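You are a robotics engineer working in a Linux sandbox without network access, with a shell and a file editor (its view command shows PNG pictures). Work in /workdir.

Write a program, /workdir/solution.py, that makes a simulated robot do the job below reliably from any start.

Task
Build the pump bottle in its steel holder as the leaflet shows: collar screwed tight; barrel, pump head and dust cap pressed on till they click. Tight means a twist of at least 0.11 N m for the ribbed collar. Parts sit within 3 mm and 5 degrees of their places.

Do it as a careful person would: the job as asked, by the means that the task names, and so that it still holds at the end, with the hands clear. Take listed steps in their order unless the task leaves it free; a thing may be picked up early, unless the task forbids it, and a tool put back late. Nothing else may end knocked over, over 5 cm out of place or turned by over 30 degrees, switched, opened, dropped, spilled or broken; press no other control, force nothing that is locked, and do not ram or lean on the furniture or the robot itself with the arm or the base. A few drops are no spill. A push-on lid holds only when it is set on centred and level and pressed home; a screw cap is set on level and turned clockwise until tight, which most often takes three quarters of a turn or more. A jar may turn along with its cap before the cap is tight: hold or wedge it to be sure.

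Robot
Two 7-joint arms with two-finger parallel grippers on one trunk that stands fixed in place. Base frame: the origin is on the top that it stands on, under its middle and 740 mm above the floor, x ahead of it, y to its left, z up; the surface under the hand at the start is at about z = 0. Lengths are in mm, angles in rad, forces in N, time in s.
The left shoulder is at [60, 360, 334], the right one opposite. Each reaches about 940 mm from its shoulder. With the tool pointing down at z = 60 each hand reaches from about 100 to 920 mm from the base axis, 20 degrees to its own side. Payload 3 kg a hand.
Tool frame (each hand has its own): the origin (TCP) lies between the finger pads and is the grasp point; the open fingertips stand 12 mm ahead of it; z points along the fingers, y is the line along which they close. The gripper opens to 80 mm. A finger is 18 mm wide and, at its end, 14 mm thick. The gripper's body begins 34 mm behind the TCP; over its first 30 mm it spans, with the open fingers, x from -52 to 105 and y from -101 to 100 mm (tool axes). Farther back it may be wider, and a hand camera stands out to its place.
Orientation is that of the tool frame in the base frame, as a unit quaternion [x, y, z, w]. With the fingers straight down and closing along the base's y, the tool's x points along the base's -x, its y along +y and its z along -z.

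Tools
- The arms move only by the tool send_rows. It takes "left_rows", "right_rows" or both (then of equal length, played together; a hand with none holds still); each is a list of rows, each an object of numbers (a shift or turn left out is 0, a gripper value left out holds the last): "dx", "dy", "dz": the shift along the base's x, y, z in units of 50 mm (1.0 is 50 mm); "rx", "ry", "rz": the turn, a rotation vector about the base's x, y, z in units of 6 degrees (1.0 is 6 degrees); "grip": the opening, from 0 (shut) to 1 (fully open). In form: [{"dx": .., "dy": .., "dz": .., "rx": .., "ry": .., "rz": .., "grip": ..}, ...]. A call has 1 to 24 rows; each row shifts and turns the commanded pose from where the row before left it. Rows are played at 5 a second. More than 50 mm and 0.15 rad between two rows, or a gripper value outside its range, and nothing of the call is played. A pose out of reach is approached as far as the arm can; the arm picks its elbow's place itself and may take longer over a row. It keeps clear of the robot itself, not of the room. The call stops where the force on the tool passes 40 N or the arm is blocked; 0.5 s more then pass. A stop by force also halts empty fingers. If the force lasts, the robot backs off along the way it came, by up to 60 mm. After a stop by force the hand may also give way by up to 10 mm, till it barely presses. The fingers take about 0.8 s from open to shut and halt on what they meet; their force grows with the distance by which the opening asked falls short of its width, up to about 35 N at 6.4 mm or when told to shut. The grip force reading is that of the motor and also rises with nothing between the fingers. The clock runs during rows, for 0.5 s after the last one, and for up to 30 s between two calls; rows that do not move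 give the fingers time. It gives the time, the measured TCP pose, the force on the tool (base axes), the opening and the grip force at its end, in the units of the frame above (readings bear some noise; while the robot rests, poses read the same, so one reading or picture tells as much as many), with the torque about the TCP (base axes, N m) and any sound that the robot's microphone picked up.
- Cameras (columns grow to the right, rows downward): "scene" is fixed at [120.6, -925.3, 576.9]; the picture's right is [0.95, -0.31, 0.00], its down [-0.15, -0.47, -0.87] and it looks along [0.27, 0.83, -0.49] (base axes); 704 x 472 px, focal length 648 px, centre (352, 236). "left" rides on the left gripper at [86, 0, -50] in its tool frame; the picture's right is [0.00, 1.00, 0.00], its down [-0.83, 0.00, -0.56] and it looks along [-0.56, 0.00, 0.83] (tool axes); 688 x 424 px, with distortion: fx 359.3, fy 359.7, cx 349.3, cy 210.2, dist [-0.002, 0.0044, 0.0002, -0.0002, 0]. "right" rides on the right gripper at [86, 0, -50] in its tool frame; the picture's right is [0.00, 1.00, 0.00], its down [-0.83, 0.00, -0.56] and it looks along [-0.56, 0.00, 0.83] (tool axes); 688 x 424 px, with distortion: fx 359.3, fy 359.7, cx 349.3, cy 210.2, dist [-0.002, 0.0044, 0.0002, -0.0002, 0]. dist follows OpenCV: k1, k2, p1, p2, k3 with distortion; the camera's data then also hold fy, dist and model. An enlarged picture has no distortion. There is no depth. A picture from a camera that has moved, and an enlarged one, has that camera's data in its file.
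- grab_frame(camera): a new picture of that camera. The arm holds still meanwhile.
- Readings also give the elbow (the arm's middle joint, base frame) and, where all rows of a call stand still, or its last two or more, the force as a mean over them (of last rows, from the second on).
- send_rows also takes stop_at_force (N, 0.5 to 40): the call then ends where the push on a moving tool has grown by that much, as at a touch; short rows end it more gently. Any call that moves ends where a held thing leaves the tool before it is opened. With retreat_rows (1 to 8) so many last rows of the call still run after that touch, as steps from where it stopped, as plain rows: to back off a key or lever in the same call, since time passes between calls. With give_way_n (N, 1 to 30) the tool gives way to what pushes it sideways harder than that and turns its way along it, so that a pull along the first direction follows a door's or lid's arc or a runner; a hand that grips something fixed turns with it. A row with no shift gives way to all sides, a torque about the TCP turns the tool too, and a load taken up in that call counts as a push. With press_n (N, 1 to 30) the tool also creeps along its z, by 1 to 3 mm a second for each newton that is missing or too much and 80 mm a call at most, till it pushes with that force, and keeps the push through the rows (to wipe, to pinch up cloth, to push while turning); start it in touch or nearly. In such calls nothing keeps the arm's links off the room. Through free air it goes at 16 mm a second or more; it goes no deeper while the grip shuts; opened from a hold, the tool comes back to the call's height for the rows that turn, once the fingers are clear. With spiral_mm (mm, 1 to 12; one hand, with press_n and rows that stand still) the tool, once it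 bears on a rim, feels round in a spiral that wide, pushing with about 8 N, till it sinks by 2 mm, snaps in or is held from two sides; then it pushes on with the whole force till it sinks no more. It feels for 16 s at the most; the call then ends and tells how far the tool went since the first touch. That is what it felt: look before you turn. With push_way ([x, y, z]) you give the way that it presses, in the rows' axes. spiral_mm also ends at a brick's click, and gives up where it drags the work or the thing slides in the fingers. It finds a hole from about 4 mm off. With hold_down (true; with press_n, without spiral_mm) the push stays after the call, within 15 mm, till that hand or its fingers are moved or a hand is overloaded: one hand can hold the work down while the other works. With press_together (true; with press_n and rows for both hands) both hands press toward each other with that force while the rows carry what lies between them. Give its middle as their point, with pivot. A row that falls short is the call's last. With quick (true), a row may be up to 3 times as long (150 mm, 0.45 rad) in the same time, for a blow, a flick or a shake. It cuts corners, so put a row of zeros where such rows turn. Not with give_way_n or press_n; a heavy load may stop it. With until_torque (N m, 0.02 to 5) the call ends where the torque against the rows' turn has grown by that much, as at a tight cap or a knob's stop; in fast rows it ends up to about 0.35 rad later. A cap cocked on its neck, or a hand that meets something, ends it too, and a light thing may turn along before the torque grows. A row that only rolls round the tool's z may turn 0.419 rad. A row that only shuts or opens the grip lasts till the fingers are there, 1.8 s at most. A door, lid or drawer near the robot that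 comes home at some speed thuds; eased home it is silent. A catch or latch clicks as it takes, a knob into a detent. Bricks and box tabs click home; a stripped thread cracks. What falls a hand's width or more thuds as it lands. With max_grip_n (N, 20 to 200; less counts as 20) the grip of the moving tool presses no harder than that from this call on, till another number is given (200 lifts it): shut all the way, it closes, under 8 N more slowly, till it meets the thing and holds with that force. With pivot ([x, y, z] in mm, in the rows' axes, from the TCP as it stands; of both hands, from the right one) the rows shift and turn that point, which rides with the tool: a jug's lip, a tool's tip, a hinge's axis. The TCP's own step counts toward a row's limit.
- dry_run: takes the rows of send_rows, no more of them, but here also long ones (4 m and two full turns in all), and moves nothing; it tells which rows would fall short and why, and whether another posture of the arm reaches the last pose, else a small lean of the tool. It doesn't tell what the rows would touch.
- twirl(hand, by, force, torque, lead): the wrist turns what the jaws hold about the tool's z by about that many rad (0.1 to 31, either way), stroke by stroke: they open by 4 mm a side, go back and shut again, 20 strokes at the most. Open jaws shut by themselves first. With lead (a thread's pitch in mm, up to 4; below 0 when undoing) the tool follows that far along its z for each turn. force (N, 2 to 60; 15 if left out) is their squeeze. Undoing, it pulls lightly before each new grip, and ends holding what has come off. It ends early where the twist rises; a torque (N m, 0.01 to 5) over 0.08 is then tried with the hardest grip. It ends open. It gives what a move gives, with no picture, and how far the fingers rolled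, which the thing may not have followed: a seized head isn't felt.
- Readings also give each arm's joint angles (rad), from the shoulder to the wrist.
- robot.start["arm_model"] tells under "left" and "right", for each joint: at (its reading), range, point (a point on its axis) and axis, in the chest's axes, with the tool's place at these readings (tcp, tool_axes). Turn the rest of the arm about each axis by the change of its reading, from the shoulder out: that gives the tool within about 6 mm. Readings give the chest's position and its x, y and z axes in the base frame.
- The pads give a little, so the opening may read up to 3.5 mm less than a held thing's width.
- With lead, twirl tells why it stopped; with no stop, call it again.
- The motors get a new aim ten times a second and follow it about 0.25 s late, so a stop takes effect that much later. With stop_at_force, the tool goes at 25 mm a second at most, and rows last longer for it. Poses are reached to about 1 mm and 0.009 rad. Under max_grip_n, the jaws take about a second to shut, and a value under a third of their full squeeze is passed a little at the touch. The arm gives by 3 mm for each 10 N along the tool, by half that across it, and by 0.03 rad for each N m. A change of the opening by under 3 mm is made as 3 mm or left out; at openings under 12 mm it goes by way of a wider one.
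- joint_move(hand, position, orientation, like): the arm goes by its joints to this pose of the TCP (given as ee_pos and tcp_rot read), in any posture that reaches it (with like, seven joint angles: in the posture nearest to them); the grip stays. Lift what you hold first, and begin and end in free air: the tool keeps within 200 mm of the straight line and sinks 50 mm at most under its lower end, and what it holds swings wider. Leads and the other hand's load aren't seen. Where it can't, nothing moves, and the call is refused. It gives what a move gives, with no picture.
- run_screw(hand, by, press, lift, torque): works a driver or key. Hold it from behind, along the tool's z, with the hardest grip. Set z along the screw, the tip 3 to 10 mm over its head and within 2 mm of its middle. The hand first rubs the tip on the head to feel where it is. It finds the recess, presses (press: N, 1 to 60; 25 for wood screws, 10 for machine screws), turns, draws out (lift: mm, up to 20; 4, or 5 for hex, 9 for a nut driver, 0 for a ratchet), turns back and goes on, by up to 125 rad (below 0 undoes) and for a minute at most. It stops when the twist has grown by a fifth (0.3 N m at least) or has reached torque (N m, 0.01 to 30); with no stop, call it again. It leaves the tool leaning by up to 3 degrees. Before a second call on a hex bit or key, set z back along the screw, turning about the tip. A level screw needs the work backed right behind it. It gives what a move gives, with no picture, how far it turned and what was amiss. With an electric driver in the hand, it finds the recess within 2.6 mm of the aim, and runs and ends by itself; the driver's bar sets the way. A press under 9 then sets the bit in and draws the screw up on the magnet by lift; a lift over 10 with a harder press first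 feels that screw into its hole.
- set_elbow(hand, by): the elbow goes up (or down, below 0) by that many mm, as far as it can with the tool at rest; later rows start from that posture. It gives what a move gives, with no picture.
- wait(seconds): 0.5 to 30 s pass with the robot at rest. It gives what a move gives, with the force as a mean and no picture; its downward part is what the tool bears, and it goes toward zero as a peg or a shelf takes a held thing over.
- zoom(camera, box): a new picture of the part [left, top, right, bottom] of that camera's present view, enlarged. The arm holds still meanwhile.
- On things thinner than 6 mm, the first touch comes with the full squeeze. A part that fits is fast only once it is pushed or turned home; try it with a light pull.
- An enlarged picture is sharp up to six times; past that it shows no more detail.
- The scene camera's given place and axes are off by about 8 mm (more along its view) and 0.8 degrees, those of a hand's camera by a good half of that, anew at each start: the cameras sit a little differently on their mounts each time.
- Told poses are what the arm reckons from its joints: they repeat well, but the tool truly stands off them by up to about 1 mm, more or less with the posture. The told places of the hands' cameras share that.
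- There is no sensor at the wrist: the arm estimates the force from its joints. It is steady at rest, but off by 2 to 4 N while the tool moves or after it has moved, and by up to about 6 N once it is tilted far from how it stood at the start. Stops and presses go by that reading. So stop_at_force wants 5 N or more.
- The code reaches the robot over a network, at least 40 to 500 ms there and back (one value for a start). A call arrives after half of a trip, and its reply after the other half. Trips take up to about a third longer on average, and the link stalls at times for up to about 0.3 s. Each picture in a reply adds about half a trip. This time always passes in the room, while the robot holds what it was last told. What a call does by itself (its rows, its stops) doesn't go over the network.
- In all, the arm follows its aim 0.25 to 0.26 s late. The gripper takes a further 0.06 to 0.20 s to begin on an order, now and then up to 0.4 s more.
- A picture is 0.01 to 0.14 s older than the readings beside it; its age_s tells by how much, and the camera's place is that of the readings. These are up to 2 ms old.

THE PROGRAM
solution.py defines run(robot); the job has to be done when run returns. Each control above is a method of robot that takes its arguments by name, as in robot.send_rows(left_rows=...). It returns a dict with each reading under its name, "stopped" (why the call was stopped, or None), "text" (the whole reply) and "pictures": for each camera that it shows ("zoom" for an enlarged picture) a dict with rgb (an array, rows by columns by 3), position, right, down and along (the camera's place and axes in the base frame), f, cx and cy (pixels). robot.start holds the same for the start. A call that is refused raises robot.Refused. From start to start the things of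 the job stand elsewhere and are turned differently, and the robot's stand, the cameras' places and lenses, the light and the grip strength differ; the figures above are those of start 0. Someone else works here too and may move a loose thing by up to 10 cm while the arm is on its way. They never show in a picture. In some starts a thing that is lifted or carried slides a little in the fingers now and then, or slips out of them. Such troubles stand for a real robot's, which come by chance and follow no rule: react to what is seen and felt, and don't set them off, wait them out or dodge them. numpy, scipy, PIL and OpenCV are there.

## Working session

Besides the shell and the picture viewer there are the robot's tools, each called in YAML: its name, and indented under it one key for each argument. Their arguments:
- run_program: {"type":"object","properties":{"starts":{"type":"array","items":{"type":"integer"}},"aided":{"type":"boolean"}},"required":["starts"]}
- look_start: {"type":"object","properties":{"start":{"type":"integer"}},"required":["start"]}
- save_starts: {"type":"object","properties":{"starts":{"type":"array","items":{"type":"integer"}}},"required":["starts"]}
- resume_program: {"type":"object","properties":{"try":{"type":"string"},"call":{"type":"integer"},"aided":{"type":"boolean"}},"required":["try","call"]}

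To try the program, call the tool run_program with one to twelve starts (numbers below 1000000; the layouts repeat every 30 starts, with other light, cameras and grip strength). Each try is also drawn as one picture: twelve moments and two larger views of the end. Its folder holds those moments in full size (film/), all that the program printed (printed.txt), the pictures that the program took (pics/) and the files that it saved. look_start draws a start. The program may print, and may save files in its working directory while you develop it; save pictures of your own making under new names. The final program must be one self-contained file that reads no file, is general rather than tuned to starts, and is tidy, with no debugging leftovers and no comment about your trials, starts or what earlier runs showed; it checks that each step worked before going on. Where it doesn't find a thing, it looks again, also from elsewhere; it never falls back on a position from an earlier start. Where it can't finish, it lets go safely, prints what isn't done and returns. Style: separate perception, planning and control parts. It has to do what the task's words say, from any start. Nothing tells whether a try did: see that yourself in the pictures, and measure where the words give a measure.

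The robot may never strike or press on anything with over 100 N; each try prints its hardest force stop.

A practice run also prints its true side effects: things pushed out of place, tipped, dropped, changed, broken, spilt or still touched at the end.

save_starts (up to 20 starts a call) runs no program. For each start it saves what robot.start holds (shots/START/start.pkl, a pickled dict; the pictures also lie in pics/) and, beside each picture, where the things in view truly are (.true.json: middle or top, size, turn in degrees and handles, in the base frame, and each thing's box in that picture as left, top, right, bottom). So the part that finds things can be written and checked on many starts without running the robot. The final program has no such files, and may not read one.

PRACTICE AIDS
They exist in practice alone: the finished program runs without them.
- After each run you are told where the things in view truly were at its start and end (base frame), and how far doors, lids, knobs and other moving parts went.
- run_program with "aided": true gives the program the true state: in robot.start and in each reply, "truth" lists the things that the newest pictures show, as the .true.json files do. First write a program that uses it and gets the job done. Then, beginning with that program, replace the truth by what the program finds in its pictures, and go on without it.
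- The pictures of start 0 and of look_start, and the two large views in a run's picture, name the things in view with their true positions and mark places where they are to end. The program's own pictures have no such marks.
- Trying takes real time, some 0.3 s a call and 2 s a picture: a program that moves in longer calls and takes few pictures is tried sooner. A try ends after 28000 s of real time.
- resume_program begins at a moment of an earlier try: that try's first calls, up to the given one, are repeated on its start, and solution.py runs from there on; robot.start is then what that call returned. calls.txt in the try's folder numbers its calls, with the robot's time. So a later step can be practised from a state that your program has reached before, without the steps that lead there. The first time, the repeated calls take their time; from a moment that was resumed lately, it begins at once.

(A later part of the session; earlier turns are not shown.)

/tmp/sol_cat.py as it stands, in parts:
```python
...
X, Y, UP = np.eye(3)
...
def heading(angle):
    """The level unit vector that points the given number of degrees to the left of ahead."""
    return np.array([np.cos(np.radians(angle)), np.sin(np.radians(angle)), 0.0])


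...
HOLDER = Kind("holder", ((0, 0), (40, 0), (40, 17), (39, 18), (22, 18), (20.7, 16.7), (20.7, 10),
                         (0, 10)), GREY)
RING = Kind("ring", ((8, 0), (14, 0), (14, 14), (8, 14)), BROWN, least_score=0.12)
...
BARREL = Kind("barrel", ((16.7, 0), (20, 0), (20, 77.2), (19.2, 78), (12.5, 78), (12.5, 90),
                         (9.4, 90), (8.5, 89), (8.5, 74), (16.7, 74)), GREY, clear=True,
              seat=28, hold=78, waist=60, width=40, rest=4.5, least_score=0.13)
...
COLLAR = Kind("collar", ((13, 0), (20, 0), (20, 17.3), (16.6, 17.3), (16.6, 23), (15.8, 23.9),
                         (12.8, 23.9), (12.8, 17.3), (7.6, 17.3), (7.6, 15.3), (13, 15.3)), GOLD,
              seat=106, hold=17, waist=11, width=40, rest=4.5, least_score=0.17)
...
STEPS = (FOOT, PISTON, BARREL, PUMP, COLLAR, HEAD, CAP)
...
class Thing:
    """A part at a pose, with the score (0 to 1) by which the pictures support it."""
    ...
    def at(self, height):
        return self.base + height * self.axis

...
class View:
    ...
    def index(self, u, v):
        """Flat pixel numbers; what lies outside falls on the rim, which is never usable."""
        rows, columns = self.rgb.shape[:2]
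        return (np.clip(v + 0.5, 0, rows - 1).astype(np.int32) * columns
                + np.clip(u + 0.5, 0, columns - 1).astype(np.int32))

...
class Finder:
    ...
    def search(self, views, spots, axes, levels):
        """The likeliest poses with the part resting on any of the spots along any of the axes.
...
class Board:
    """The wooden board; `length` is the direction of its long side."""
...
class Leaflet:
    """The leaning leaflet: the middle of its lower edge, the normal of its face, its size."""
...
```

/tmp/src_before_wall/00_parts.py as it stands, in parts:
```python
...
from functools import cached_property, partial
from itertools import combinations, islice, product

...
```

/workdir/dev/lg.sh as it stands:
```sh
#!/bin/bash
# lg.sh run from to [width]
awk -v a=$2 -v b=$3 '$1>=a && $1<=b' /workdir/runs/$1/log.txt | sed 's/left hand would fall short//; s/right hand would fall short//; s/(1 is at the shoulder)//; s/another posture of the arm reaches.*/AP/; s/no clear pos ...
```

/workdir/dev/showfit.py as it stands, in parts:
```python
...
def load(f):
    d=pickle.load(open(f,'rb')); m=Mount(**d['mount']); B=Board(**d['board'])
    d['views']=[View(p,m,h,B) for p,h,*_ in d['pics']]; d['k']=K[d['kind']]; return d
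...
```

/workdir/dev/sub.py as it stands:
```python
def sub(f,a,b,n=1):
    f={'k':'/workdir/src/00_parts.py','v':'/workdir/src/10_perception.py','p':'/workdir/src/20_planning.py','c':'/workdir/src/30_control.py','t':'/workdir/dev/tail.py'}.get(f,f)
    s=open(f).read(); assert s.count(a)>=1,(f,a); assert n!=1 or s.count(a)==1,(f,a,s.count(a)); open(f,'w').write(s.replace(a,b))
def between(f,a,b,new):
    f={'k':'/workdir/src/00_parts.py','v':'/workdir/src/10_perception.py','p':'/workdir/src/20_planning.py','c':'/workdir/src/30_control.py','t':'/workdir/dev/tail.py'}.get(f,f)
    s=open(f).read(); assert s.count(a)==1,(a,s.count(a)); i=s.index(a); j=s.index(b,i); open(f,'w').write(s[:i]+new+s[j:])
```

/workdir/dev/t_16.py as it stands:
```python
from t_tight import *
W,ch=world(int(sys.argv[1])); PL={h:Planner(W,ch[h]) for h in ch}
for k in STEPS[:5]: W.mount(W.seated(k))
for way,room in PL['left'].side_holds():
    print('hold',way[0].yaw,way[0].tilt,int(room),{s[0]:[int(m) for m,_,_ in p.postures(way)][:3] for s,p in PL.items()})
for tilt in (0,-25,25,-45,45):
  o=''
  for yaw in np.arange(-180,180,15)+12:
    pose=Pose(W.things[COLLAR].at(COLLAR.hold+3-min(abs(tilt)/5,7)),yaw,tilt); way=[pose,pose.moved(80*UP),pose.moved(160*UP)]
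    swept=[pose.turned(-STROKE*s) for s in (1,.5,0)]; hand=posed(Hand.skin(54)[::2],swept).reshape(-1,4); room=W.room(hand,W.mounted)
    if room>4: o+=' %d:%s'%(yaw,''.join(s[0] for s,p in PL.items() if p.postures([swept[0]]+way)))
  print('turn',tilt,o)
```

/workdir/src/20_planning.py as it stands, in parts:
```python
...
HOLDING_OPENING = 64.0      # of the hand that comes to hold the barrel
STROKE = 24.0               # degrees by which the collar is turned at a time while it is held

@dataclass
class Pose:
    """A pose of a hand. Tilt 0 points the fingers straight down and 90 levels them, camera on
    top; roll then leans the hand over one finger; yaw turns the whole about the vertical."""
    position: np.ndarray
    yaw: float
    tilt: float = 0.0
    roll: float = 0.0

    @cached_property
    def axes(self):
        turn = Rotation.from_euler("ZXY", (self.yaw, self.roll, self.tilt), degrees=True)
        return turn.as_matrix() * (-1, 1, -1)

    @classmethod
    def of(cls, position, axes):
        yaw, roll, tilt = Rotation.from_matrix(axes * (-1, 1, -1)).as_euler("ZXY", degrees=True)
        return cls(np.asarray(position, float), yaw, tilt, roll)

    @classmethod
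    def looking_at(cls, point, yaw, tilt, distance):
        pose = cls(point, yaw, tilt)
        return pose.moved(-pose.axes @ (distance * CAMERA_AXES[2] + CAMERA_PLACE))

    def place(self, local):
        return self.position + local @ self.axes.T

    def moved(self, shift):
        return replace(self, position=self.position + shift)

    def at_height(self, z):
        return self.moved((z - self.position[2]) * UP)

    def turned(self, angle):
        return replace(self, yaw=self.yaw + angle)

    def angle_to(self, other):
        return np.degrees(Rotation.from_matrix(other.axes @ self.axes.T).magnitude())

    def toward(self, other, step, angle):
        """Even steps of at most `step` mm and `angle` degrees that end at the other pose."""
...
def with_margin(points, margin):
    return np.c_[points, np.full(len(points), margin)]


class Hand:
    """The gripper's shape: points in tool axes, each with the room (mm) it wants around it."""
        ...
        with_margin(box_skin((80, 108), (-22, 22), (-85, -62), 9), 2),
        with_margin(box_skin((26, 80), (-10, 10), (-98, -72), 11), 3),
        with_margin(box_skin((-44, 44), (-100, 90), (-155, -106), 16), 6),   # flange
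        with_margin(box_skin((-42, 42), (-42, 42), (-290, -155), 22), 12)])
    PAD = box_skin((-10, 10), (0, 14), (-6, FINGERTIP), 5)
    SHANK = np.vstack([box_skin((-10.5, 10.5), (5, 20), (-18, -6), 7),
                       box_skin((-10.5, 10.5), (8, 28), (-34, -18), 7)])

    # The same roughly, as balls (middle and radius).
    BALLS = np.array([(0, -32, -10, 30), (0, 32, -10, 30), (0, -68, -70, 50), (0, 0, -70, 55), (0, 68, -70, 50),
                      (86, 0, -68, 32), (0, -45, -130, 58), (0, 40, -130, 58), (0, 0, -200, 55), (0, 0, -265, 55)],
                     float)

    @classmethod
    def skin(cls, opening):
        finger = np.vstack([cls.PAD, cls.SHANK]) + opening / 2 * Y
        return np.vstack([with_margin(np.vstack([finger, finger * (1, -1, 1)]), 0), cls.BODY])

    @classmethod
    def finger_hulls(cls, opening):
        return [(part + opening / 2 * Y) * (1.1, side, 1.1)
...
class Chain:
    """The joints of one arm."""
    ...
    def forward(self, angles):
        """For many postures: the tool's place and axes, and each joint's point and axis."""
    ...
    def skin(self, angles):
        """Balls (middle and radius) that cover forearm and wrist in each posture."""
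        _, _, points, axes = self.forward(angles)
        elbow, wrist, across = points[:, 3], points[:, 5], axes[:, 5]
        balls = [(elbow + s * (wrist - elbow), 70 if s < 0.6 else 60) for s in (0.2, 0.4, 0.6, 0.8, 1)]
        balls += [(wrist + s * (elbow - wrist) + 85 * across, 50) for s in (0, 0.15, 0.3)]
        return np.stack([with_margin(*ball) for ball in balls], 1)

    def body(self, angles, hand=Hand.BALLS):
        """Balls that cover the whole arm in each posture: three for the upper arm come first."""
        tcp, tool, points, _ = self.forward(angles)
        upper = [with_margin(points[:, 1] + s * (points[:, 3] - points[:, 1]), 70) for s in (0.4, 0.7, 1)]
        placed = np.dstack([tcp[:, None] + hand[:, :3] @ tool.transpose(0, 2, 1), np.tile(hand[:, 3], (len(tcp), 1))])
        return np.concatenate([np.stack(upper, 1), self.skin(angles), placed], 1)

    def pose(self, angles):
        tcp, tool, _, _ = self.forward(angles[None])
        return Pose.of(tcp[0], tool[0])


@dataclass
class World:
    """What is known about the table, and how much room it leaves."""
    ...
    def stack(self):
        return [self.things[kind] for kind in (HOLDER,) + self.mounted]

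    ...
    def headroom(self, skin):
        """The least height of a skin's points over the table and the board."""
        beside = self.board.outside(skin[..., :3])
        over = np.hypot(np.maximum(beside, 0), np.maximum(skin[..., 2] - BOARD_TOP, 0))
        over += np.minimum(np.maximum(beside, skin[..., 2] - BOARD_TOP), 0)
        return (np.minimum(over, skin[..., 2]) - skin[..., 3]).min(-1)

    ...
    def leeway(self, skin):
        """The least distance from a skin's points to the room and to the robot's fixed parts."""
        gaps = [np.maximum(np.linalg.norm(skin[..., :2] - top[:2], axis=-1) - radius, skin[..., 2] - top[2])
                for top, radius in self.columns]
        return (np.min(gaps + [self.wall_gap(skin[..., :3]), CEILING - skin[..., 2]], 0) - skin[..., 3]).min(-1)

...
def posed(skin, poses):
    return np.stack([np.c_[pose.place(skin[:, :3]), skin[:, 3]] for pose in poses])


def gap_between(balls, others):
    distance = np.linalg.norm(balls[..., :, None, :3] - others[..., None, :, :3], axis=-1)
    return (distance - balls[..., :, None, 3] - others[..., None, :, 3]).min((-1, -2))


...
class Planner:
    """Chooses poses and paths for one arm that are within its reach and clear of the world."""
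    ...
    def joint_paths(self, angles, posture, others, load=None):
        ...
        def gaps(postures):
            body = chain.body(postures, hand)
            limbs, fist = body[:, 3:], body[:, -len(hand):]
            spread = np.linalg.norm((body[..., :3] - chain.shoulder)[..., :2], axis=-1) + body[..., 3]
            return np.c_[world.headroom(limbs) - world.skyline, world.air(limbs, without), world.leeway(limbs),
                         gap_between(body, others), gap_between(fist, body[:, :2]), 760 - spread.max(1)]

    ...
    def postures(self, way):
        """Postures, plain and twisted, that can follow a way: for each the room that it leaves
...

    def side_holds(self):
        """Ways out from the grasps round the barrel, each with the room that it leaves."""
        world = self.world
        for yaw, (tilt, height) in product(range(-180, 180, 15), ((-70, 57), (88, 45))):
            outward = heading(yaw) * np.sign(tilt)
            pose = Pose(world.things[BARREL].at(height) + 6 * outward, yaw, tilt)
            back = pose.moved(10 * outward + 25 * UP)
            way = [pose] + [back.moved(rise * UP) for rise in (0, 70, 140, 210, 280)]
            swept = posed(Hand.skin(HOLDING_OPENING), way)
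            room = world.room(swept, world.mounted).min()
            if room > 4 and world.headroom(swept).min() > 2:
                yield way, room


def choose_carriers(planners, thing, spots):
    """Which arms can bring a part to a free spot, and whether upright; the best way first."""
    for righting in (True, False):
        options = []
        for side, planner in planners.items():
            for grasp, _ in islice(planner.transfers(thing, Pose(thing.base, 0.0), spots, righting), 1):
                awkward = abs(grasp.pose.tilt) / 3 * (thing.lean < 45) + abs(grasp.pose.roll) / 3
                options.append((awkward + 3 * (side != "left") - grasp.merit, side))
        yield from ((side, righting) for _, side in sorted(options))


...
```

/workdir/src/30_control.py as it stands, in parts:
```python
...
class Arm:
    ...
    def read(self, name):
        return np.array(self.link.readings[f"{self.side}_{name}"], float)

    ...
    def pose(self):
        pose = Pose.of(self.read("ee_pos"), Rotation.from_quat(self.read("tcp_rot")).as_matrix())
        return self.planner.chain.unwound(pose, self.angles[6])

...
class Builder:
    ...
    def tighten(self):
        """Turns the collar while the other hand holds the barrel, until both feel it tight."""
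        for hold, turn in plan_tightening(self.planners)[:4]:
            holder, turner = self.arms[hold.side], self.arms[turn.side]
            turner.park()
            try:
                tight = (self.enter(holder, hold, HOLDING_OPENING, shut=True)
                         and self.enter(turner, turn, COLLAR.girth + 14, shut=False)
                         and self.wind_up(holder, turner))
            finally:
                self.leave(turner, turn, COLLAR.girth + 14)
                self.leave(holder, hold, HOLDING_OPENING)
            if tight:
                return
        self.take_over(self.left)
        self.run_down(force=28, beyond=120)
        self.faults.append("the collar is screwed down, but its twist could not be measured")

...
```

View /workdir/runs/038_start6/film.png

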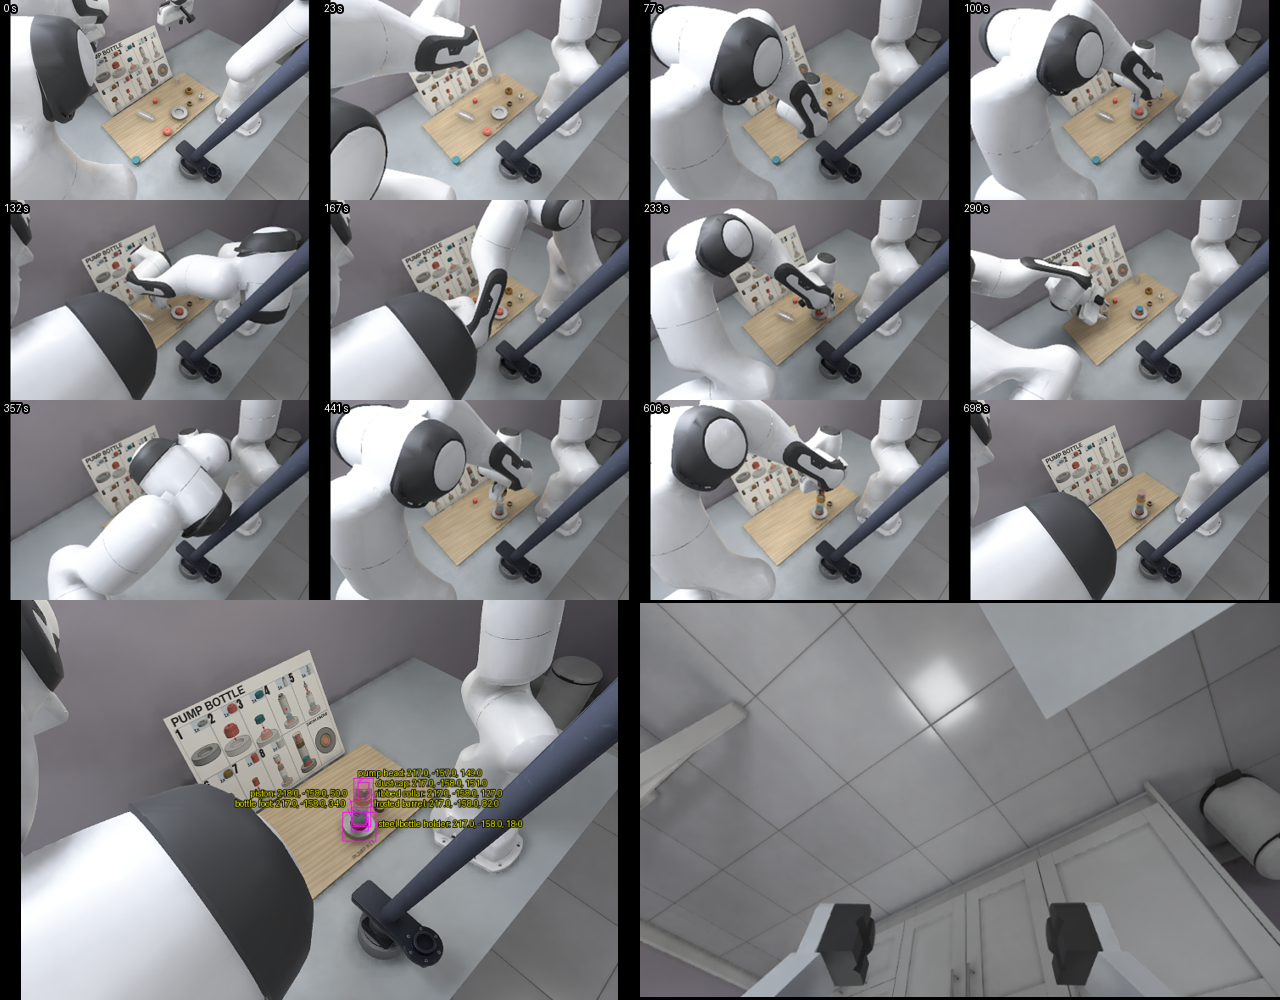

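```bash
cd /workdir/dev && for s in 6 16; do echo == $s; python t_16.py $s; done; cd ..; dev/lg.sh 037_start16 347 400 190 | grep -v dry_run | head -40
```

```text
== 6
hold -180 88 4 {'l': [], 'r': []}
hold -150 -70 5 {'l': [18, 15, 14], 'r': [19, 16, 16]}
hold -135 -70 34 {'l': [18, 15, 14], 'r': [19, 16, 15]}
hold -120 -70 39 {'l': [18, 15, 15], 'r': [19, 17, 16]}
hold -105 -70 39 {'l': [17, 15, 14], 'r': [17, 14, 12]}
hold -90 -70 39 {'l': [8, 6, 4], 'r': [9, 7, 5]}
hold -75 -70 39 {'l': [], 'r': [4, -12]}
hold -60 -70 30 {'l': [], 'r': [-12]}
hold -15 -70 15 {'l': [], 'r': []}
hold 75 88 9 {'l': [17, 15, 14], 'r': [19, 15, 15]}
hold 90 88 9 {'l': [8, 4, -8], 'r': [9, 8, 6]}
hold 105 -70 4 {'l': [], 'r': []}
hold 105 88 9 {'l': [], 'r': [5]}
hold 120 -70 32 {'l': [], 'r': [-2, -12]}
hold 120 88 9 {'l': [], 'r': []}
hold 135 -70 39 {'l': [18, 17, 17], 'r': [18, 16, 14]}
hold 150 -70 10 {'l': [19, 16, 14], 'r': [19, 16, 16]}
hold 165 88 9 {'l': [], 'r': []}
turn 0  -168:l -153:l -138:l -123:l -108:l -93:l -78:l -63:l -48:l -33:l -18:l -3:l 12:l 27:l 42:l 57: 72:l 87:l 102:l 117:l 132:l 147:l 162:l 177:l
turn -25  -168:lr -153:lr -138:lr -123:lr -108:lr -93:lr -78:lr -63:lr -48:l -33:l -18:l -3:l 12:l 27: 102:l 117:l 132:l 147:l 162:l 177:lr
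turn 25  -168:l -153:l -78:l -63:l -48:l -33:l -18:l -3:lr 12:lr 27:lr 42:lr 57:lr 72:lr 87:lr 102:lr 117:lr 132:l 147:l 162:l 177:l
turn -45  -168:lr -153:lr -138:lr -123:lr -108:lr -93:lr -78:lr -63:lr 117:l 132:l 147:l 162:lr 177:lr
turn 45  -168:l -48:l -33:l -18:lr -3:lr 12:lr 27:lr 42:lr 57:lr 72:lr 87:lr 102:lr 117:lr
== 16
hold -180 -70 27 {'l': [18, 16, 14], 'r': [19, 17, 17]}
hold -165 -70 29 {'l': [18, 16, 13], 'r': [19, 17, 17]}
hold -150 -70 39 {'l': [18, 15, 13], 'r': [19, 17, 17]}
hold -135 -70 39 {'l': [18, 15, 14], 'r': [19, 17, 17]}
hold -120 -70 39 {'l': [18, 15, 14], 'r': [19, 17, 16]}
hold -105 -70 39 {'l': [17, 15, 14], 'r': [18, 16, 11]}
hold -90 -70 39 {'l': [], 'r': [8, 5, 3]}
hold -75 -70 37 {'l': [], 'r': [3, 1]}
hold 60 88 9 {'l': [17, 15, 13], 'r': [19, 16, 16]}
hold 75 88 9 {'l': [17, 14, 11], 'r': [19, 16, 16]}
hold 90 88 9 {'l': [], 'r': [4]}
hold 105 88 9 {'l': [], 'r': []}
hold 165 -70 25 {'l': [19, 16, 16], 'r': [19, 17, 16]}
turn 0  -153:l -138:l -123:l -108:l -93:l
turn -25  -168:l -153:l -138:l -123:l -108:l -93:l -78:l
turn 25  12:l 27:l 42:lr 57:lr 72:lr 87:l 102:l 117:l
turn -45  -168:lr -153:lr -138:lr -123:lr -108:lr -93:lr -78:lr -63:l
turn 45  12:lr 27:lr 42:lr 57:lr 72:lr 87:lr 102:lr 117:l
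347   zoom left 0 [ 187.9 -189.3 217.8] -103.0 -15.3 -0.3 [-0.2, -1.0, -3.0] 54.5
349   sr left 4 [ 187.4 -188.6 319.6] -103.2 -15.2 -0.3 [0.8, -1.1, -1.0] 54.5 q0.7,-0.1,0.6,2.2,0.2,0.7,-0.6
350   joint_move left 0 [430.5 359.4 419.8] -0.1 0.0 0.1 [-0.2, 0.7, -0.2] 54.5 q0.0,-0.6,0.0,2.4,0.0,1.3,0.0
351   sr right 1 [-215.8 -753. 419.8] -125.0 -0.2 0.0 [-2.2, -1.6, -0.6] 64.1 q-2.2,-0.3,0.0,2.1,0.0,1.3,-0.0
352   joint_move right 0 [ 100.9 -767.8 224.9] -83.3 29.0 11.4 [-0.3, 0.8, -0.1] 64.1 q-1.9,0.0,0.4,2.3,0.1,1.4,-0.2
353   joint_move right 0 [ 330.5 -543.4 178.6] -48.1 45.6 40.3 [-0.7, -1.4, -0.6] 64.1 q-2.0,0.3,1.1,2.4,0.2,1.4,-0.4
354   joint_move right 0 [ 323.6 -285.4 279.3] 120.1 -59.6 61.6 [-1.1, -0.4, -1.4] 64.1 q-1.7,0.8,1.6,2.5,0.2,1.7,-1.1
355   joint_move right 0 [ 194.5 -220.3 397.9] -165.0 -69.9 0.0 [0.8, -1.0, -0.9] 64.1 q-1.3,1.1,2.0,2.5,0.1,2.1,-1.9
357   sr right 13 [ 195.1 -219.4 205.6] -164.9 -70.1 0.1 [-0.7, -1.5, 0.5] 64.1 q-1.1,1.1,1.5,2.6,-0.3,1.8,-2.2
358   sr right 18 {'F': 9.0} [ 195.3 -219.8 118.6] -164.9 -70.1 -0.1 [-2.8, -1.5, 1.0] 64.1 q-1.0,1.1,1.2,2.6,-0.5,1.6,-2.2
359   sr right 6 {'F': 9.0} [ 184.7 -222.3 94.1] -165.0 -70.0 0.0 [-1.1, -1.1, 1.6] 64.1 q-0.9,1.1,1.1,2.6,-0.5,1.6,-2.2
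360   sr right 1 [ 184.7 -222.4 94.1] -164.9 -70.1 0.1 [-1.1, -1.2, 1.7] 39.1 q-0.9,1.1,1.1,2.6,-0.5,1.6,-2.2
361   joint_move left 0 [331. 127.5 383.6] -75.3 1.5 -8.0 [1.5, 0.5, -0.2] 54.5 q0.7,-0.6,-0.1,2.5,0.1,1.3,-0.7
362   joint_move left 0 [109.6 21.8 351.3] -151.8 -7.6 -14.8 [2.9, 1.7, -1.4] 54.5 q1.4,-0.5,-0.1,2.5,0.1,1.4,-1.3
362   REFUSED left [ 180. -224. 295.] [ 1.33 0.18 0.04 1.94 -0.01 1.03 -1.3 ] joint_move was refused: it found no way there; nothing moved
363   joint_move left 0 [114.5 53.1 301.4] -149.2 -6.7 -22.4 [1.6, -0.8, -1.1] 54.5 q1.4,-0.5,-0.1,2.6,0.2,1.4,-1.3
363   REFUSED left [ 180. -224. 295.] [ 1.33 0.18 0.04 1.94 -0.01 1.03 -1.3 ] joint_move was refused: it found no way there; nothing moved
364   joint_move left 0 [ 122. -104.5 300.3] -146.4 0.3 -17.8 [-0.2, 1.2, -1.5] 54.5 q1.5,-0.0,-0.1,2.2,0.1,1.3,-1.2
364   REFUSED left [ 180. -224. 295.] [ 1.33 0.18 0.04 1.94 -0.01 1.03 -1.3 ] joint_move was refused: it found no way there; nothing moved
365   joint_move left 0 [ 172.8 -178.1 417.1] -138.8 -12.6 11.8 [-0.8, -0.6, -0.8] 54.5 q1.5,-0.2,-0.1,2.1,0.1,0.9,-1.1
365   REFUSED left [ 180. -224. 295.] [ 1.33 0.18 0.04 1.94 -0.01 1.03 -1.3 ] joint_move was refused: it found no way there; nothing moved
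366   joint_move left 0 [416. 67.9 423.4] -70.4 -9.2 1.0 [0.4, -1.1, -1.1] 54.5 q0.7,-0.4,-0.1,2.3,0.1,1.1,-0.6
367   joint_move left 0 [429.8 360.8 420.2] 0.2 0.0 0.0 [0.3, 0.1, -1.6] 54.5 q0.0,-0.6,-0.0,2.4,0.0,1.3,0.0
368   sr right 1 [ 184.7 -222.1 94.1] -164.9 -70.1 0.1 [-1.1, -1.1, 1.6] 64.1 q-0.9,1.1,1.1,2.6,-0.5,1.6,-2.2
369   sr right 22 [ 194.7 -219.8 399. ] -164.9 -69.9 0.1 [-1.0, 0.8, 0.7] 64.1 q-1.3,1.1,2.0,2.5,0.1,2.1,-1.9
370   joint_move right 0 [ 324.4 -388.7 235. ] 122.4 -56.0 49.0 [-1.6, 0.0, 0.0] 64.1 q-1.7,0.7,1.4,2.4,-0.1,1.8,-1.5
371   joint_move right 0 [ 134.3 -700.8 192.8] -7.3 24.8 41.0 [-0.8, 1.0, -0.6] 64.1 q-2.1,0.2,0.8,2.3,-0.2,1.5,-1.1
372   joint_move right 0 [ -29.1 -776.2 272.2] -65.6 25.9 8.1 [0.9, 0.3, 0.4] 64.1 q-2.3,-0.0,0.5,2.2,-0.1,1.4,-0.6
373   joint_move right 0 [-215.7 -752.6 420.2] -125.1 0.3 0.0 [-2.6, 0.7, 0.6] 64.1 q-2.2,-0.3,0.0,2.1,0.0,1.3,-0.0
374   joint_move right 0 [ 91.3 -765.3 186.8] -83.0 32.3 13.2 [-1.8, -0.6, -0.7] 64.1 q-2.1,0.2,0.5,2.3,0.1,1.3,-0.2
375   joint_move right 0 [ 335.5 -539.1 150.5] -45.9 44.1 48.2 [-2.2, -0.5, -1.4] 64.1 q-2.0,0.6,1.1,2.4,0.1,1.4,-0.4
376   joint_move right 0 [ 327.7 -273.2 276.7] 122.9 -68.8 60.3 [-0.5, 0.0, -1.8] 64.1 q-1.7,1.1,1.5,2.5,0.1,1.6,-0.9
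377   joint_move right 0 [ 195.9 -224. 398.7] 180.0 -70.0 0.2 [-0.4, 1.4, 0.0] 64.1 q-1.4,1.4,2.0,2.6,0.1,1.9,-1.7
379   sr right 13 [ 195.7 -223.8 203.3] -180.0 -70.0 -0.2 [-2.3, 0.4, 0.9] 64.1 q-1.4,1.3,1.5,2.7,-0.4,1.7,-1.9
380   sr right 17 {'F': 9.0} [ 195.4 -223.7 118.8] -180.0 -70.0 -0.2 [-0.4, -1.8, 1.5] 64.1 q-1.2,1.3,1.2,2.6,-0.6,1.6,-2.0
381   sr right 6 {'F': 9.0} [ 185.8 -223.7 93.7] -180.0 -70.0 -0.2 [-2.0, -1.2, 0.6] 64.1 q-1.2,1.3,1.1,2.6,-0.6,1.6,-2.0
382   sr right 1 [ 185.8 -223.8 93.7] -180.0 -70.0 -0.2 [-2.0, -1.2, 0.7] 39.1 q-1.2,1.3,1.1,2.6,-0.6,1.6,-2.0
383   joint_move left 0 [342.9 232.5 401. ] -56.4 -6.6 -1.0 [-1.9, -0.3, 0.8] 54.5 q0.4,-0.9,-0.0,2.7,0.1,1.3,-0.6
384   joint_move left 0 [347.5 7.9 390.3] -104.2 -2.3 1.3 [-0.3, 0.7, -1.6] 54.5 q0.9,-0.3,0.0,2.3,0.0,1.1,-1.0
384   REFUSED left [ 180. -224. 295.] [ 1.33 0.18 0.04 1.94 -0.01 1.03 -1.3 ] joint_move was refused: it found no way there; nothing moved
```

```bash
cd /workdir && python - <<'E'
exec(open('dev/sub.py').read())
between('p','    def body(self, angles','    def pose(self, angles','''    def body(self, angles, hand=Hand.BALLS):
        """Balls that cover the whole arm in each posture; the first four sit on the shoulder."""
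        tcp, tool, points, axes = self.forward(angles)
        shoulder, elbow = points[:, 1], points[:, 3]
        upper = [(shoulder + aside * axes[:, 1], 65) for aside in (-75, 75)]
        upper += [(shoulder + s * (elbow - shoulder), 70) for s in (0.4, 0.7)]
        upper += [(elbow + aside * axes[:, 3], 65) for aside in (-55, 55)]
        placed = [(tcp + tool @ ball[:3], ball[3]) for ball in hand]
        upper, placed = (np.stack([with_margin(*ball) for ball in balls], 1) for balls in (upper, placed))
        return np.concatenate([upper, self.skin(angles), placed], 1)

''')
sub('p','limbs, fist = body[:, 3:], body[:, -len(hand):]','limbs, fist = body[:, 6:], body[:, -len(hand):]')
sub('p','gap_between(fist, body[:, :2])','gap_between(fist, body[:, :4])')
E
cat > dev/t_ref.py <<'E'
from P import *
import re
names='s- s+ u1 u2 e- e+ f1 f2 f3 f4 f5 w1 w2 w3'.split()+['h%d'%i for i in range(10)]
for run in sorted(glob.glob('/workdir/runs/03[3-9]_*')+glob.glob('/workdir/runs/04*')):
    try: S=pickle.load(open(run+'/start.pkl','rb'))
    except Exception: continue
    ch={h:Chain(S['arm_model'][h],np.array(S['chest position']),np.array(S['chest axes'])) for h in('left','right')}
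    q={h:np.array(S[h+'_joint angles']) for h in ch}; seen=set(); best=None
    def gap(q):
        a,b=(ch[h].body(q[h][None])[0] for h in ch); d=np.linalg.norm(a[:,None,:3]-b[None,:,:3],axis=-1)-a[:,None,3]-b[None,:,3]; i,j=np.unravel_index(d.argmin(),d.shape); return int(d.min()),names[i],names[j]
    for l in open(run+'/log.txt'):
        w=l.split()
        if 'REFUSED' in l and w[4] in ch:
            like=np.array(re.findall(r'\[([^\]]*)\]',l)[1].split(),float); g=gap({**q,w[4]:like})
            if g not in seen: print(run[-11:],w[0],'REF',w[4],g); seen.add(g)
        m=re.search(r' q([-\d.,]+)',l)
        if m:
            q[w[4]]=np.array(m.group(1).split(','),float)
            if w[3]=='joint_move':
                g=gap(q)
                if best is None or g<best: best=g
    print(run[-11:],'   ok',best)
E
cd dev; python t_ref.py
```

```text
033_start16    ok None
034_start16 361 REF left (-106, 'f5', 'f1')
034_start16 361 REF left (-12, 'h1', 'w3')
034_start16 362 REF left (-71, 'h2', 'w3')
034_start16 362 REF left (5, 'h0', 'e-')
034_start16 382 REF left (-14, 'h4', 's+')
034_start16 385 REF left (-1, 'h1', 's+')
034_start16    ok (11, 'h4', 's+')
035_start16    ok None
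036_start16    ok None
/037_start1    ok (18, 'h2', 's+')
037_start14    ok (14, 'h6', 'f2')
037_start16 362 REF left (-14, 'h4', 's+')
037_start16 384 REF left (-16, 'h4', 's+')
037_start16    ok (39, 'h7', 's+')
037_start17 365 REF right (200, 's-', 'e+')
037_start17 365 REF right (204, 's-', 'e-')
037_start17    ok (3, 'h2', 's-')
037_start20 423 REF left (-16, 'h2', 's+')
037_start20 448 REF left (-50, 'h2', 'w3')
037_start20 449 REF left (-97, 'h8', 'f1')
037_start20 449 REF left (-54, 'h2', 'f2')
037_start20 449 REF left (-14, 'h6', 'f2')
037_start20    ok (-3, 'h5', 's+')
037_start27    ok (-2, 'h4', 's+')
/037_start3    ok (50, 'h2', 's+')
/037_start9    ok (50, 'h4', 's+')
038_start10    ok (43, 'h6', 'f3')
038_start11 411 REF left (2, 'h2', 's+')
038_start11    ok (16, 'h6', 'f2')
038_start15    ok (28, 'h6', 'f2')
038_start19    ok (25, 'h6', 'f2')
038_start21    ok (47, 'h6', 'f3')
/038_start4    ok (39, 'h6', 'f3')
/038_start6    ok (135, 'h6', 's+')
/038_start8    ok (24, 'h2', 'f3')
/039_start6    ok None
```

```bash
cd /workdir && python - <<'E'
exec(open('dev/sub.py').read())
s=open('src/20_planning.py').read()
i=s.index('@dataclass\nclass Stance')
s=s[:i]+'''@dataclass
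class Stance:
    """How one arm comes to the bottle: a way from the grasp outward, its posture out there, and
    the balls that cover the arm (`links`) and the hand (`fist`) where the other arm is near."""
    side: str
    way: list
    posture: np.ndarray
    merit: float
    links: np.ndarray
    fist: np.ndarray

    def gap_to(self, other):
        return min(gap_between(self.links, np.vstack([other.links, other.fist])), gap_between(self.fist, other.links))


def plan_tightening(planners):
    """Pairs of stances in which one arm holds the barrel while the other turns the collar by
    a stroke: the roomiest with the turning hand upright, then with it slanted."""
    world = planners["left"].world
    holds = [(cKDTree(posed(Hand.skin(HOLDING_OPENING), way[:1])[0, :, :3]),
              {side: planner.stances(side, way, way, room, [0])[:10] for side, planner in planners.items()})
             for way, room in side_holds(world)]
    for tilts in ((0,), (-45, 45)):
        turns = [(hand, {side: planner.stances(side, way, [way[0].turned(-STROKE)] + way, room, [0, 0.5, 1])[:3]
                         for side, planner in planners.items()})
                 for way, room, hand in collar_grasps(world, tilts)]
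        plans = []
        for tree, holders in holds:
            options = []
            for hand, turners in turns:
                pairs = [pair for one, other in permutations(planners) for pair in product(holders[one], turners[other])]
                gap = (tree.query(hand[:, :3], distance_upper_bound=40)[0] - hand[:, 3]).min() - 3 if pairs else 0
                for holder, turner in pairs if gap > 3 else ():
                    arms = holder.gap_to(turner)
                    merit = holder.merit + turner.merit + min(gap, 10) / 2 + min(arms, 45) / 3
                    if arms > 15:
                        options.append((merit + 3 * (turner.side == "left"), holder, turner))
            plans += sorted(options, key=lambda option: -option[0])[:1]
        yield from (plan[1:] for plan in sorted(plans, key=lambda plan: -plan[0])[:3])
'''
open('src/20_planning.py','w').write(s)
between('p','    def side_holds(self):','def choose_carriers','''    def stances(self, side, way, checked, room, shares):
        """The stances for a way, given all the poses that must be in reach on it, the room that
        the hand has, and the shares of the way at which the other arm is near."""
        stances = []
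        for merit, near, far in self.postures(checked):
            body = self.chain.body(near + np.outer(shares, far - near))
            links, fist = (balls.reshape(-1, 4) for balls in np.split(body, [2 - len(Hand.BALLS)], axis=1))
            stances.append(Stance(side, way, far, merit + min(room, 15), links, fist))
        return stances


def side_holds(world):
    """Ways out from the grasps round the barrel, each with the room that it leaves."""
    for yaw, (tilt, height) in product(range(-180, 180, 15), ((-70, 57), (-55, 55), (88, 45))):
        outward = heading(yaw) * np.sign(tilt)
        pose = Pose(world.things[BARREL].at(height) + 6 * outward, yaw, tilt)
        back = pose.moved(10 * outward + 25 * UP)
        way = [pose] + [back.moved(rise * UP) for rise in (0, 70, 140, 210, 280)]
        swept = posed(Hand.skin(HOLDING_OPENING), way)
        room = world.room(swept, world.mounted).min()
        if room > 4 and world.headroom(swept).min() > 2:
            yield way, room


def collar_grasps(world, tilts):
    """Ways out from the grasps on the collar, each with the room that it leaves and the points
    that the hand sweeps in a stroke."""
    for yaw, tilt in product(np.arange(-180, 180, 15) + STROKE / 2, tilts):
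        pose = Pose(world.things[COLLAR].at(COLLAR.hold + 3), yaw, tilt)
        way = [pose, pose.moved(80 * UP), pose.moved(160 * UP)]
        skin = Hand.skin(COLLAR.girth + 14)[::2]
        hand = posed(skin, [pose.turned(-STROKE * share) for share in (1, 0.5, 0)]).reshape(-1, 4)
        room = min(world.room(hand, world.mounted), world.leeway(posed(skin, way)).min())
        if room > 4:
            yield way, room, hand


''')
sub('p','''    # The same roughly, as balls (middle and radius).
    BALLS = np.array([(0, -32, -10, 30), (0, 32, -10, 30), (0, -68, -70, 50), (0, 0, -70, 55), (0, 68, -70, 50),
                      (86, 0, -68, 32), (0, -45, -130, 58), (0, 40, -130, 58), (0, 0, -200, 55), (0, 0, -265, 55)],
                     float)
''','''    # The same roughly, as balls (middle and radius); the first two belong to the wrist.
    BALLS = np.array([(0, 0, -265, 55), (0, 0, -200, 55), (0, -45, -130, 58), (0, 40, -130, 58),
                      (0, -68, -70, 50), (0, 0, -70, 55), (0, 68, -70, 50), (86, 0, -68, 32),
                      (0, -32, -10, 30), (0, 32, -10, 30)], float)
''')
sub('k','combinations, islice, product','combinations, islice, permutations, product')
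sub('c','plan_tightening(self.planners)[:4]','plan_tightening(self.planners)')
E
cat > dev/t_tight2.py <<'E'
from P import *
for f in sys.argv[1:]:
    f=glob.glob('/workdir/runs/%s/state_tighten_*.pkl'%f)[0]; d=pickle.load(open(f,'rb')); S=pickle.load(open(f.rsplit('/',1)[0]+'/start.pkl','rb'))
    ch={h:Chain(S['arm_model'][h],np.array(S['chest position']),np.array(S['chest axes'])) for h in('left','right')}
    W=World([(np.array([0,0,934.]),25.)]+[(c.shoulder+a*UP,r) for c in ch.values() for a,r in ((90,80.),(-175,100.))])
    K={k.name:k for k in STEPS+(HOLDER,RING)}
    W.board=Board(**d['board']); W.leaflet=Leaflet(**d['leaflet']); W.mounted=W.reached=STEPS[:5]; W.things={K[n]:Thing(K[n],*t) for n,t in d['things'].items()}
    t0=time.time(); o=''
    for a,b in plan_tightening({h:Planner(W,ch[h]) for h in ch}):
        o+=' %s%d/%d:%d/%d m%d,%d g%d (%ds)'%(a.side[0],a.way[0].yaw,a.way[0].tilt,b.way[0].yaw,b.way[0].tilt,a.merit,b.merit,a.gap_to(b),time.time()-t0)
    print(f.split('/')[3],W.things[HOLDER].base[:2].round(),o,flush=True)
E
cd dev; (python t_tight2.py 038_start6 037_start16 037_start20 & python t_tight2.py 038_start11 038_start21 037_start17; wait)
```

```text
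038_start6 [ 217. -158.]  l90/88:-18/45 m17,22 g89 (7s)
038_start11 [ 284. -245.]  r120/-70:-48/0 m31,34 g16 (5s) r135/-70:-33/0 m29,34 g20 (5s) r-60/-70:132/0 m17,34 g37 (5s) r-75/88:-93/-45 m26,33 g47 (10s) r120/-70:132/45 m31,30 g31 (10s) r135/-70:147/45 m34,32 g16 (10s)
037_start16 [ 180. -224.] 
038_start21 [ 234. -118.]  r150/-70:-18/0 m28,34 g45 (5s) r165/-70:-3/0 m26,34 g37 (5s) r-180/-70:12/0 m20,34 g47 (5s) l90/88:-33/45 m24,21 g96 (9s) l-165/-70:-153/45 m33,6 g65 (9s) l-180/-70:-153/45 m34,6 g49 (9s)
037_start20 [ 233. -207.]  r135/-70:147/0 m12,34 g19 (5s) r135/-70:147/45 m30,33 g19 (9s) r120/-70:132/45 m19,27 g20 (9s) r150/-70:-33/-45 m31,6 g23 (9s)
037_start17 [ 231. -192.]  r-180/-70:12/0 m19,31 g15 (4s) r-60/-70:-33/45 m16,31 g18 (8s)
```

```bash
cd /workdir/dev && cat > t_tight3.py <<'E'
from P import *
names='s- s+ u1 u2 e- e+ f1 f2 f3 f4 f5 w1 w2 w3'.split()+['h%d'%i for i in range(10)]
def load(f):
    f=glob.glob('/workdir/runs/%s/state_tighten_*.pkl'%f)[0]; d=pickle.load(open(f,'rb')); S=pickle.load(open(f.rsplit('/',1)[0]+'/start.pkl','rb'))
    ch={h:Chain(S['arm_model'][h],np.array(S['chest position']),np.array(S['chest axes'])) for h in('left','right')}
    W=World([(np.array([0,0,934.]),25.)]+[(c.shoulder+a*UP,r) for c in ch.values() for a,r in ((90,80.),(-175,100.))])
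    K={k.name:k for k in STEPS+(HOLDER,RING)}
    W.board=Board(**d['board']); W.leaflet=Leaflet(**d['leaflet']); W.mounted=W.reached=STEPS[:5]; W.things={K[n]:Thing(K[n],*t) for n,t in d['things'].items()}
    return W,{h:Planner(W,ch[h]) for h in ch}
if __name__=='__main__':
  W,PL=load(sys.argv[1]); print({k.name:t.base.round() for k,t in W.things.items() if k not in W.mounted})
  holds=[(way,cKDTree(posed(Hand.skin(64),way[:1])[0,:,:3]),{s:p.stances(s,way,way,room,[0])[:10] for s,p in PL.items()}) for way,room in side_holds(W)]
  print('holds',' '.join('%d/%d:%s'%(w[0].yaw,w[0].tilt,''.join(s[0] for s in st if st[s])) for w,_,st in holds))
  turns=[(way,hand,{s:p.stances(s,way,[way[0].turned(-STROKE)]+way,room,[0,.5,1])[:5] for s,p in PL.items()}) for way,room,hand in collar_grasps(W,eval(sys.argv[2]))]
  print('turns',' '.join('%d/%d:%s'%(w[0].yaw,w[0].tilt,''.join(s[0] for s in st if st[s])) for w,_,st in turns))
  R=[]
  for hw,tree,H in holds:
    for tw,hand,T in turns:
        gap=(tree.query(hand[:,:3],distance_upper_bound=40)[0]-hand[:,3]).min()-3
        for a,b in permutations(PL):
            o=[(h.gap_to(t),h.merit,t.merit) for h in H[a] for t in T[b]] if gap>-6 else []
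            if o: g=max(o); R.append((min(g[0]/3,gap),'%s %d/%d : %d/%d gap %d arms %d m %d %d'%((a,hw[0].yaw,hw[0].tilt,tw[0].yaw,tw[0].tilt,gap)+g)))
  for r in sorted(R)[::-1][:14]: print(r[1])
E
python t_tight3.py 037_start16 '(-65,-45,0,45,65)' > /tmp/a & python t_tight3.py 038_start6 '(-65,-45,0,45,65)'; wait; cat /tmp/a
```

```text
{'holder': array([ 217., -158.,    9.]), 'head': array([ 353., -121.,   11.]), 'ring': array([ 222., -240.,   10.]), 'cap': array([ 380., -313.,   10.])}
holds -180/-55:lr -165/-55:lr -150/-55:lr -135/-55:lr -120/-55:lr -105/-55:lr -90/-55:lr -75/-55:r -60/-55:lr -15/-70: -15/-55: 75/88:lr 90/88:lr 105/-55: 105/88:r 120/-55:l 120/88: 135/-55:lr 150/-55:lr 165/-55:lr 165/88:
turns -168/-65:lr -168/-45:lr -168/0:l -168/45:l -153/-65:lr -153/-45:lr -153/0:l -138/-65:lr -138/-45:lr -138/0:l -123/-65:lr -123/-45:lr -123/0:l -108/-65:lr -108/-45:lr -108/0:l -93/-65:lr -93/-45:lr -93/0:l -78/-65:r -78/-45:lr -78/0:l -63/-65:r -63/-45:lr -63/0:l -48/0:l -48/45:l -48/65:l -33/0:l -33/45:l -33/65:lr -18/0:l -18/45:lr -18/65:lr -3/0:l -3/45:lr -3/65:lr 12/0:l 12/45:lr 12/65:lr 27/0:l 27/45:lr 27/65:lr 42/0:l 42/45:lr 42/65:lr 57/0:l 57/45:lr 57/65:lr 72/0:l 72/45:lr 72/65:lr 87/0:l 87/45:lr 87/65:lr 102/0:l 102/45:lr 102/65:r 117/-45:l 117/0:l 117/45:lr 117/65:r 132/-65:l 132/-45:l 132/0:l 147/-65:lr 147/-45:l 147/0:l 162/-65:lr 162/-45:lr 162/0:l 177/-65:lr 177/-45:lr 177/0:l
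left 90/88 : -33/65 gap 15 arms 111 m 12 20
left 90/88 : 147/-65 gap 14 arms 109 m 12 21
right 90/88 : -33/45 gap 13 arms 31 m 7 24
right 90/88 : 162/-65 gap 9 arms 42 m 7 27
left 90/88 : 162/-65 gap 9 arms 102 m 12 22
left 75/88 : 147/-65 gap 9 arms 105 m 16 21
left 75/88 : -33/65 gap 9 arms 107 m 16 20
right 90/88 : -18/65 gap 9 arms 39 m 7 28
left 90/88 : -18/65 gap 9 arms 101 m 12 23
right 90/88 : 132/-45 gap 20 arms 14 m 7 25
right 90/88 : -48/45 gap 20 arms 12 m 7 21
right 90/88 : 147/-45 gap 12 arms 9 m 7 28
right 90/88 : -18/45 gap 3 arms 33 m 7 27
left 90/88 : -18/45 gap 3 arms 95 m 12 21
{'holder': array([ 180., -224.,    9.]), 'head': array([403., -14.,   9.]), 'ring': array([ 222., -189.,    8.]), 'cap': array([ 356., -269.,    8.])}
holds -180/-70:lr -180/-55:lr -165/-70:lr -165/-55:lr -150/-70:lr -150/-55:lr -135/-70:lr -135/-55:lr -120/-70:lr -120/-55:lr -105/-70:lr -105/-55:lr -90/-70:r -90/-55:lr -75/-70:r -75/-55:r 60/88:lr 75/88:lr 90/88:r 105/88: 165/-70:lr 165/-55:lr
turns -168/-65:lr -168/-45:lr -153/-65:lr -153/-45:lr -153/0:l -138/-65:lr -138/-45:lr -138/0:l -123/-65:lr -123/-45:lr -123/0:l -108/-65:lr -108/-45:lr -108/0:l -93/-65:r -93/-45:lr -93/0:l -78/-65:r -78/-45:lr -63/-45:l 12/45:lr 12/65:lr 27/45:lr 27/65:lr 42/45:lr 42/65:lr 57/45:lr 57/65:lr 72/45:lr 72/65:lr 87/45:lr 87/65:r 102/45:lr 102/65:r 117/45:l
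right -180/-70 : -123/0 gap -1 arms -1 m 6 23
right -165/-70 : -108/0 gap -1 arms -4 m 6 34
right 165/-70 : 117/45 gap -2 arms 21 m 18 15
right -165/-70 : -123/0 gap -1 arms -7 m 6 23
right -180/-70 : -108/0 gap -2 arms 4 m 6 31
right 165/-70 : -123/0 gap -2 arms -3 m 18 31
right 165/-70 : -138/0 gap -1 arms -8 m 18 23
right 165/-70 : -63/-45 gap -3 arms 25 m 18 12
right -165/-70 : -93/0 gap -2 arms -9 m 6 21
right -180/-70 : 117/45 gap -3 arms 18 m 6 15
right 165/-70 : 102/45 gap -3 arms 17 m 18 25
left 165/-70 : 102/45 gap -3 arms 16 m 9 4
right 165/-70 : -108/0 gap -3 arms -1 m 18 23
right -180/-70 : -93/0 gap -3 arms 2 m 6 29
```

```bash
cd /workdir && for r in runs/03[78]_*; do echo -n "$r: "; grep 'twist \[' $r/out.txt | awk '{printf "%s%s ", $3,$4; if ($5 ~ /\]$/ && $4 !~ /\]$/) printf "%s ",$5}' ; echo; done
cd dev; sed -e 's/^from P import \*/from P import *\nM.STROKE=STROKE=8./' t_tight3.py > t_tight4.py; sed -i 's/for way,room in side_holds(W)\]/for way,room in side_holds(W) if way[0].tilt!=-55]/' t_tight4.py;  python t_tight4.py 037_start16 '(-55,-45,-35,-20,20,35,45,55)' | tail -14
```

```text
runs/037_start1: [0.290.38] 
runs/037_start14: [0.230.19] [0.60.31] [0.710.57] 
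runs/037_start16: 
runs/037_start17: [0.310.28] [0.490.48] 
runs/037_start20: [0.230.31] [0.490.52] 
runs/037_start27: [0.30.28] [0.10.21] [0.10.21] [0.30.32] [0.570.37] 
runs/037_start3: [0.240.24] [0.290.27] [0.210.24] [0.330.47] 
runs/037_start9: [0.160.22] [0.460.54] 
runs/038_start10: [0.180.12] [0.220.13] [0.190.17] [0.380.46] 
runs/038_start11: [0.230.35] 
runs/038_start15: [0.210.15] [0.490.33] [0.520.38] 
runs/038_start19: [0.230.49] 
runs/038_start21: [0.320.24] [0.310.32] [0.360.38] 
runs/038_start4: [0.280.33] [0.360.39] 
runs/038_start6: 
runs/038_start8: [0.240.25] [0.280.28] [0.260.21] [0.160.2 ] [0.180.24] [0.310.34] 
right 165/-70 : -71/-45 gap 0 arms 29 m 18 11
left 165/-70 : -71/-45 gap 0 arms 36 m 9 2
right 165/-70 : -71/-35 gap -1 arms 28 m 18 27
right 165/-70 : 109/35 gap -1 arms 12 m 18 20
right 165/-70 : -71/-20 gap -1 arms 14 m 18 25
right -165/-70 : -161/-20 gap -2 arms -4 m 6 31
right 165/-70 : -71/-55 gap -2 arms 31 m 18 7
left 165/-70 : -71/-55 gap -2 arms 38 m 9 23
right 165/-70 : 109/45 gap -2 arms 23 m 18 28
left 165/-70 : 109/45 gap -2 arms 36 m 9 5
right 165/-70 : -86/-35 gap -2 arms 36 m 18 31
left 165/-70 : -86/-35 gap -2 arms 25 m 9 10
right -180/-70 : -71/-35 gap -2 arms 23 m 6 27
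right 165/-70 : 109/20 gap -2 arms 0 m 18 18
```

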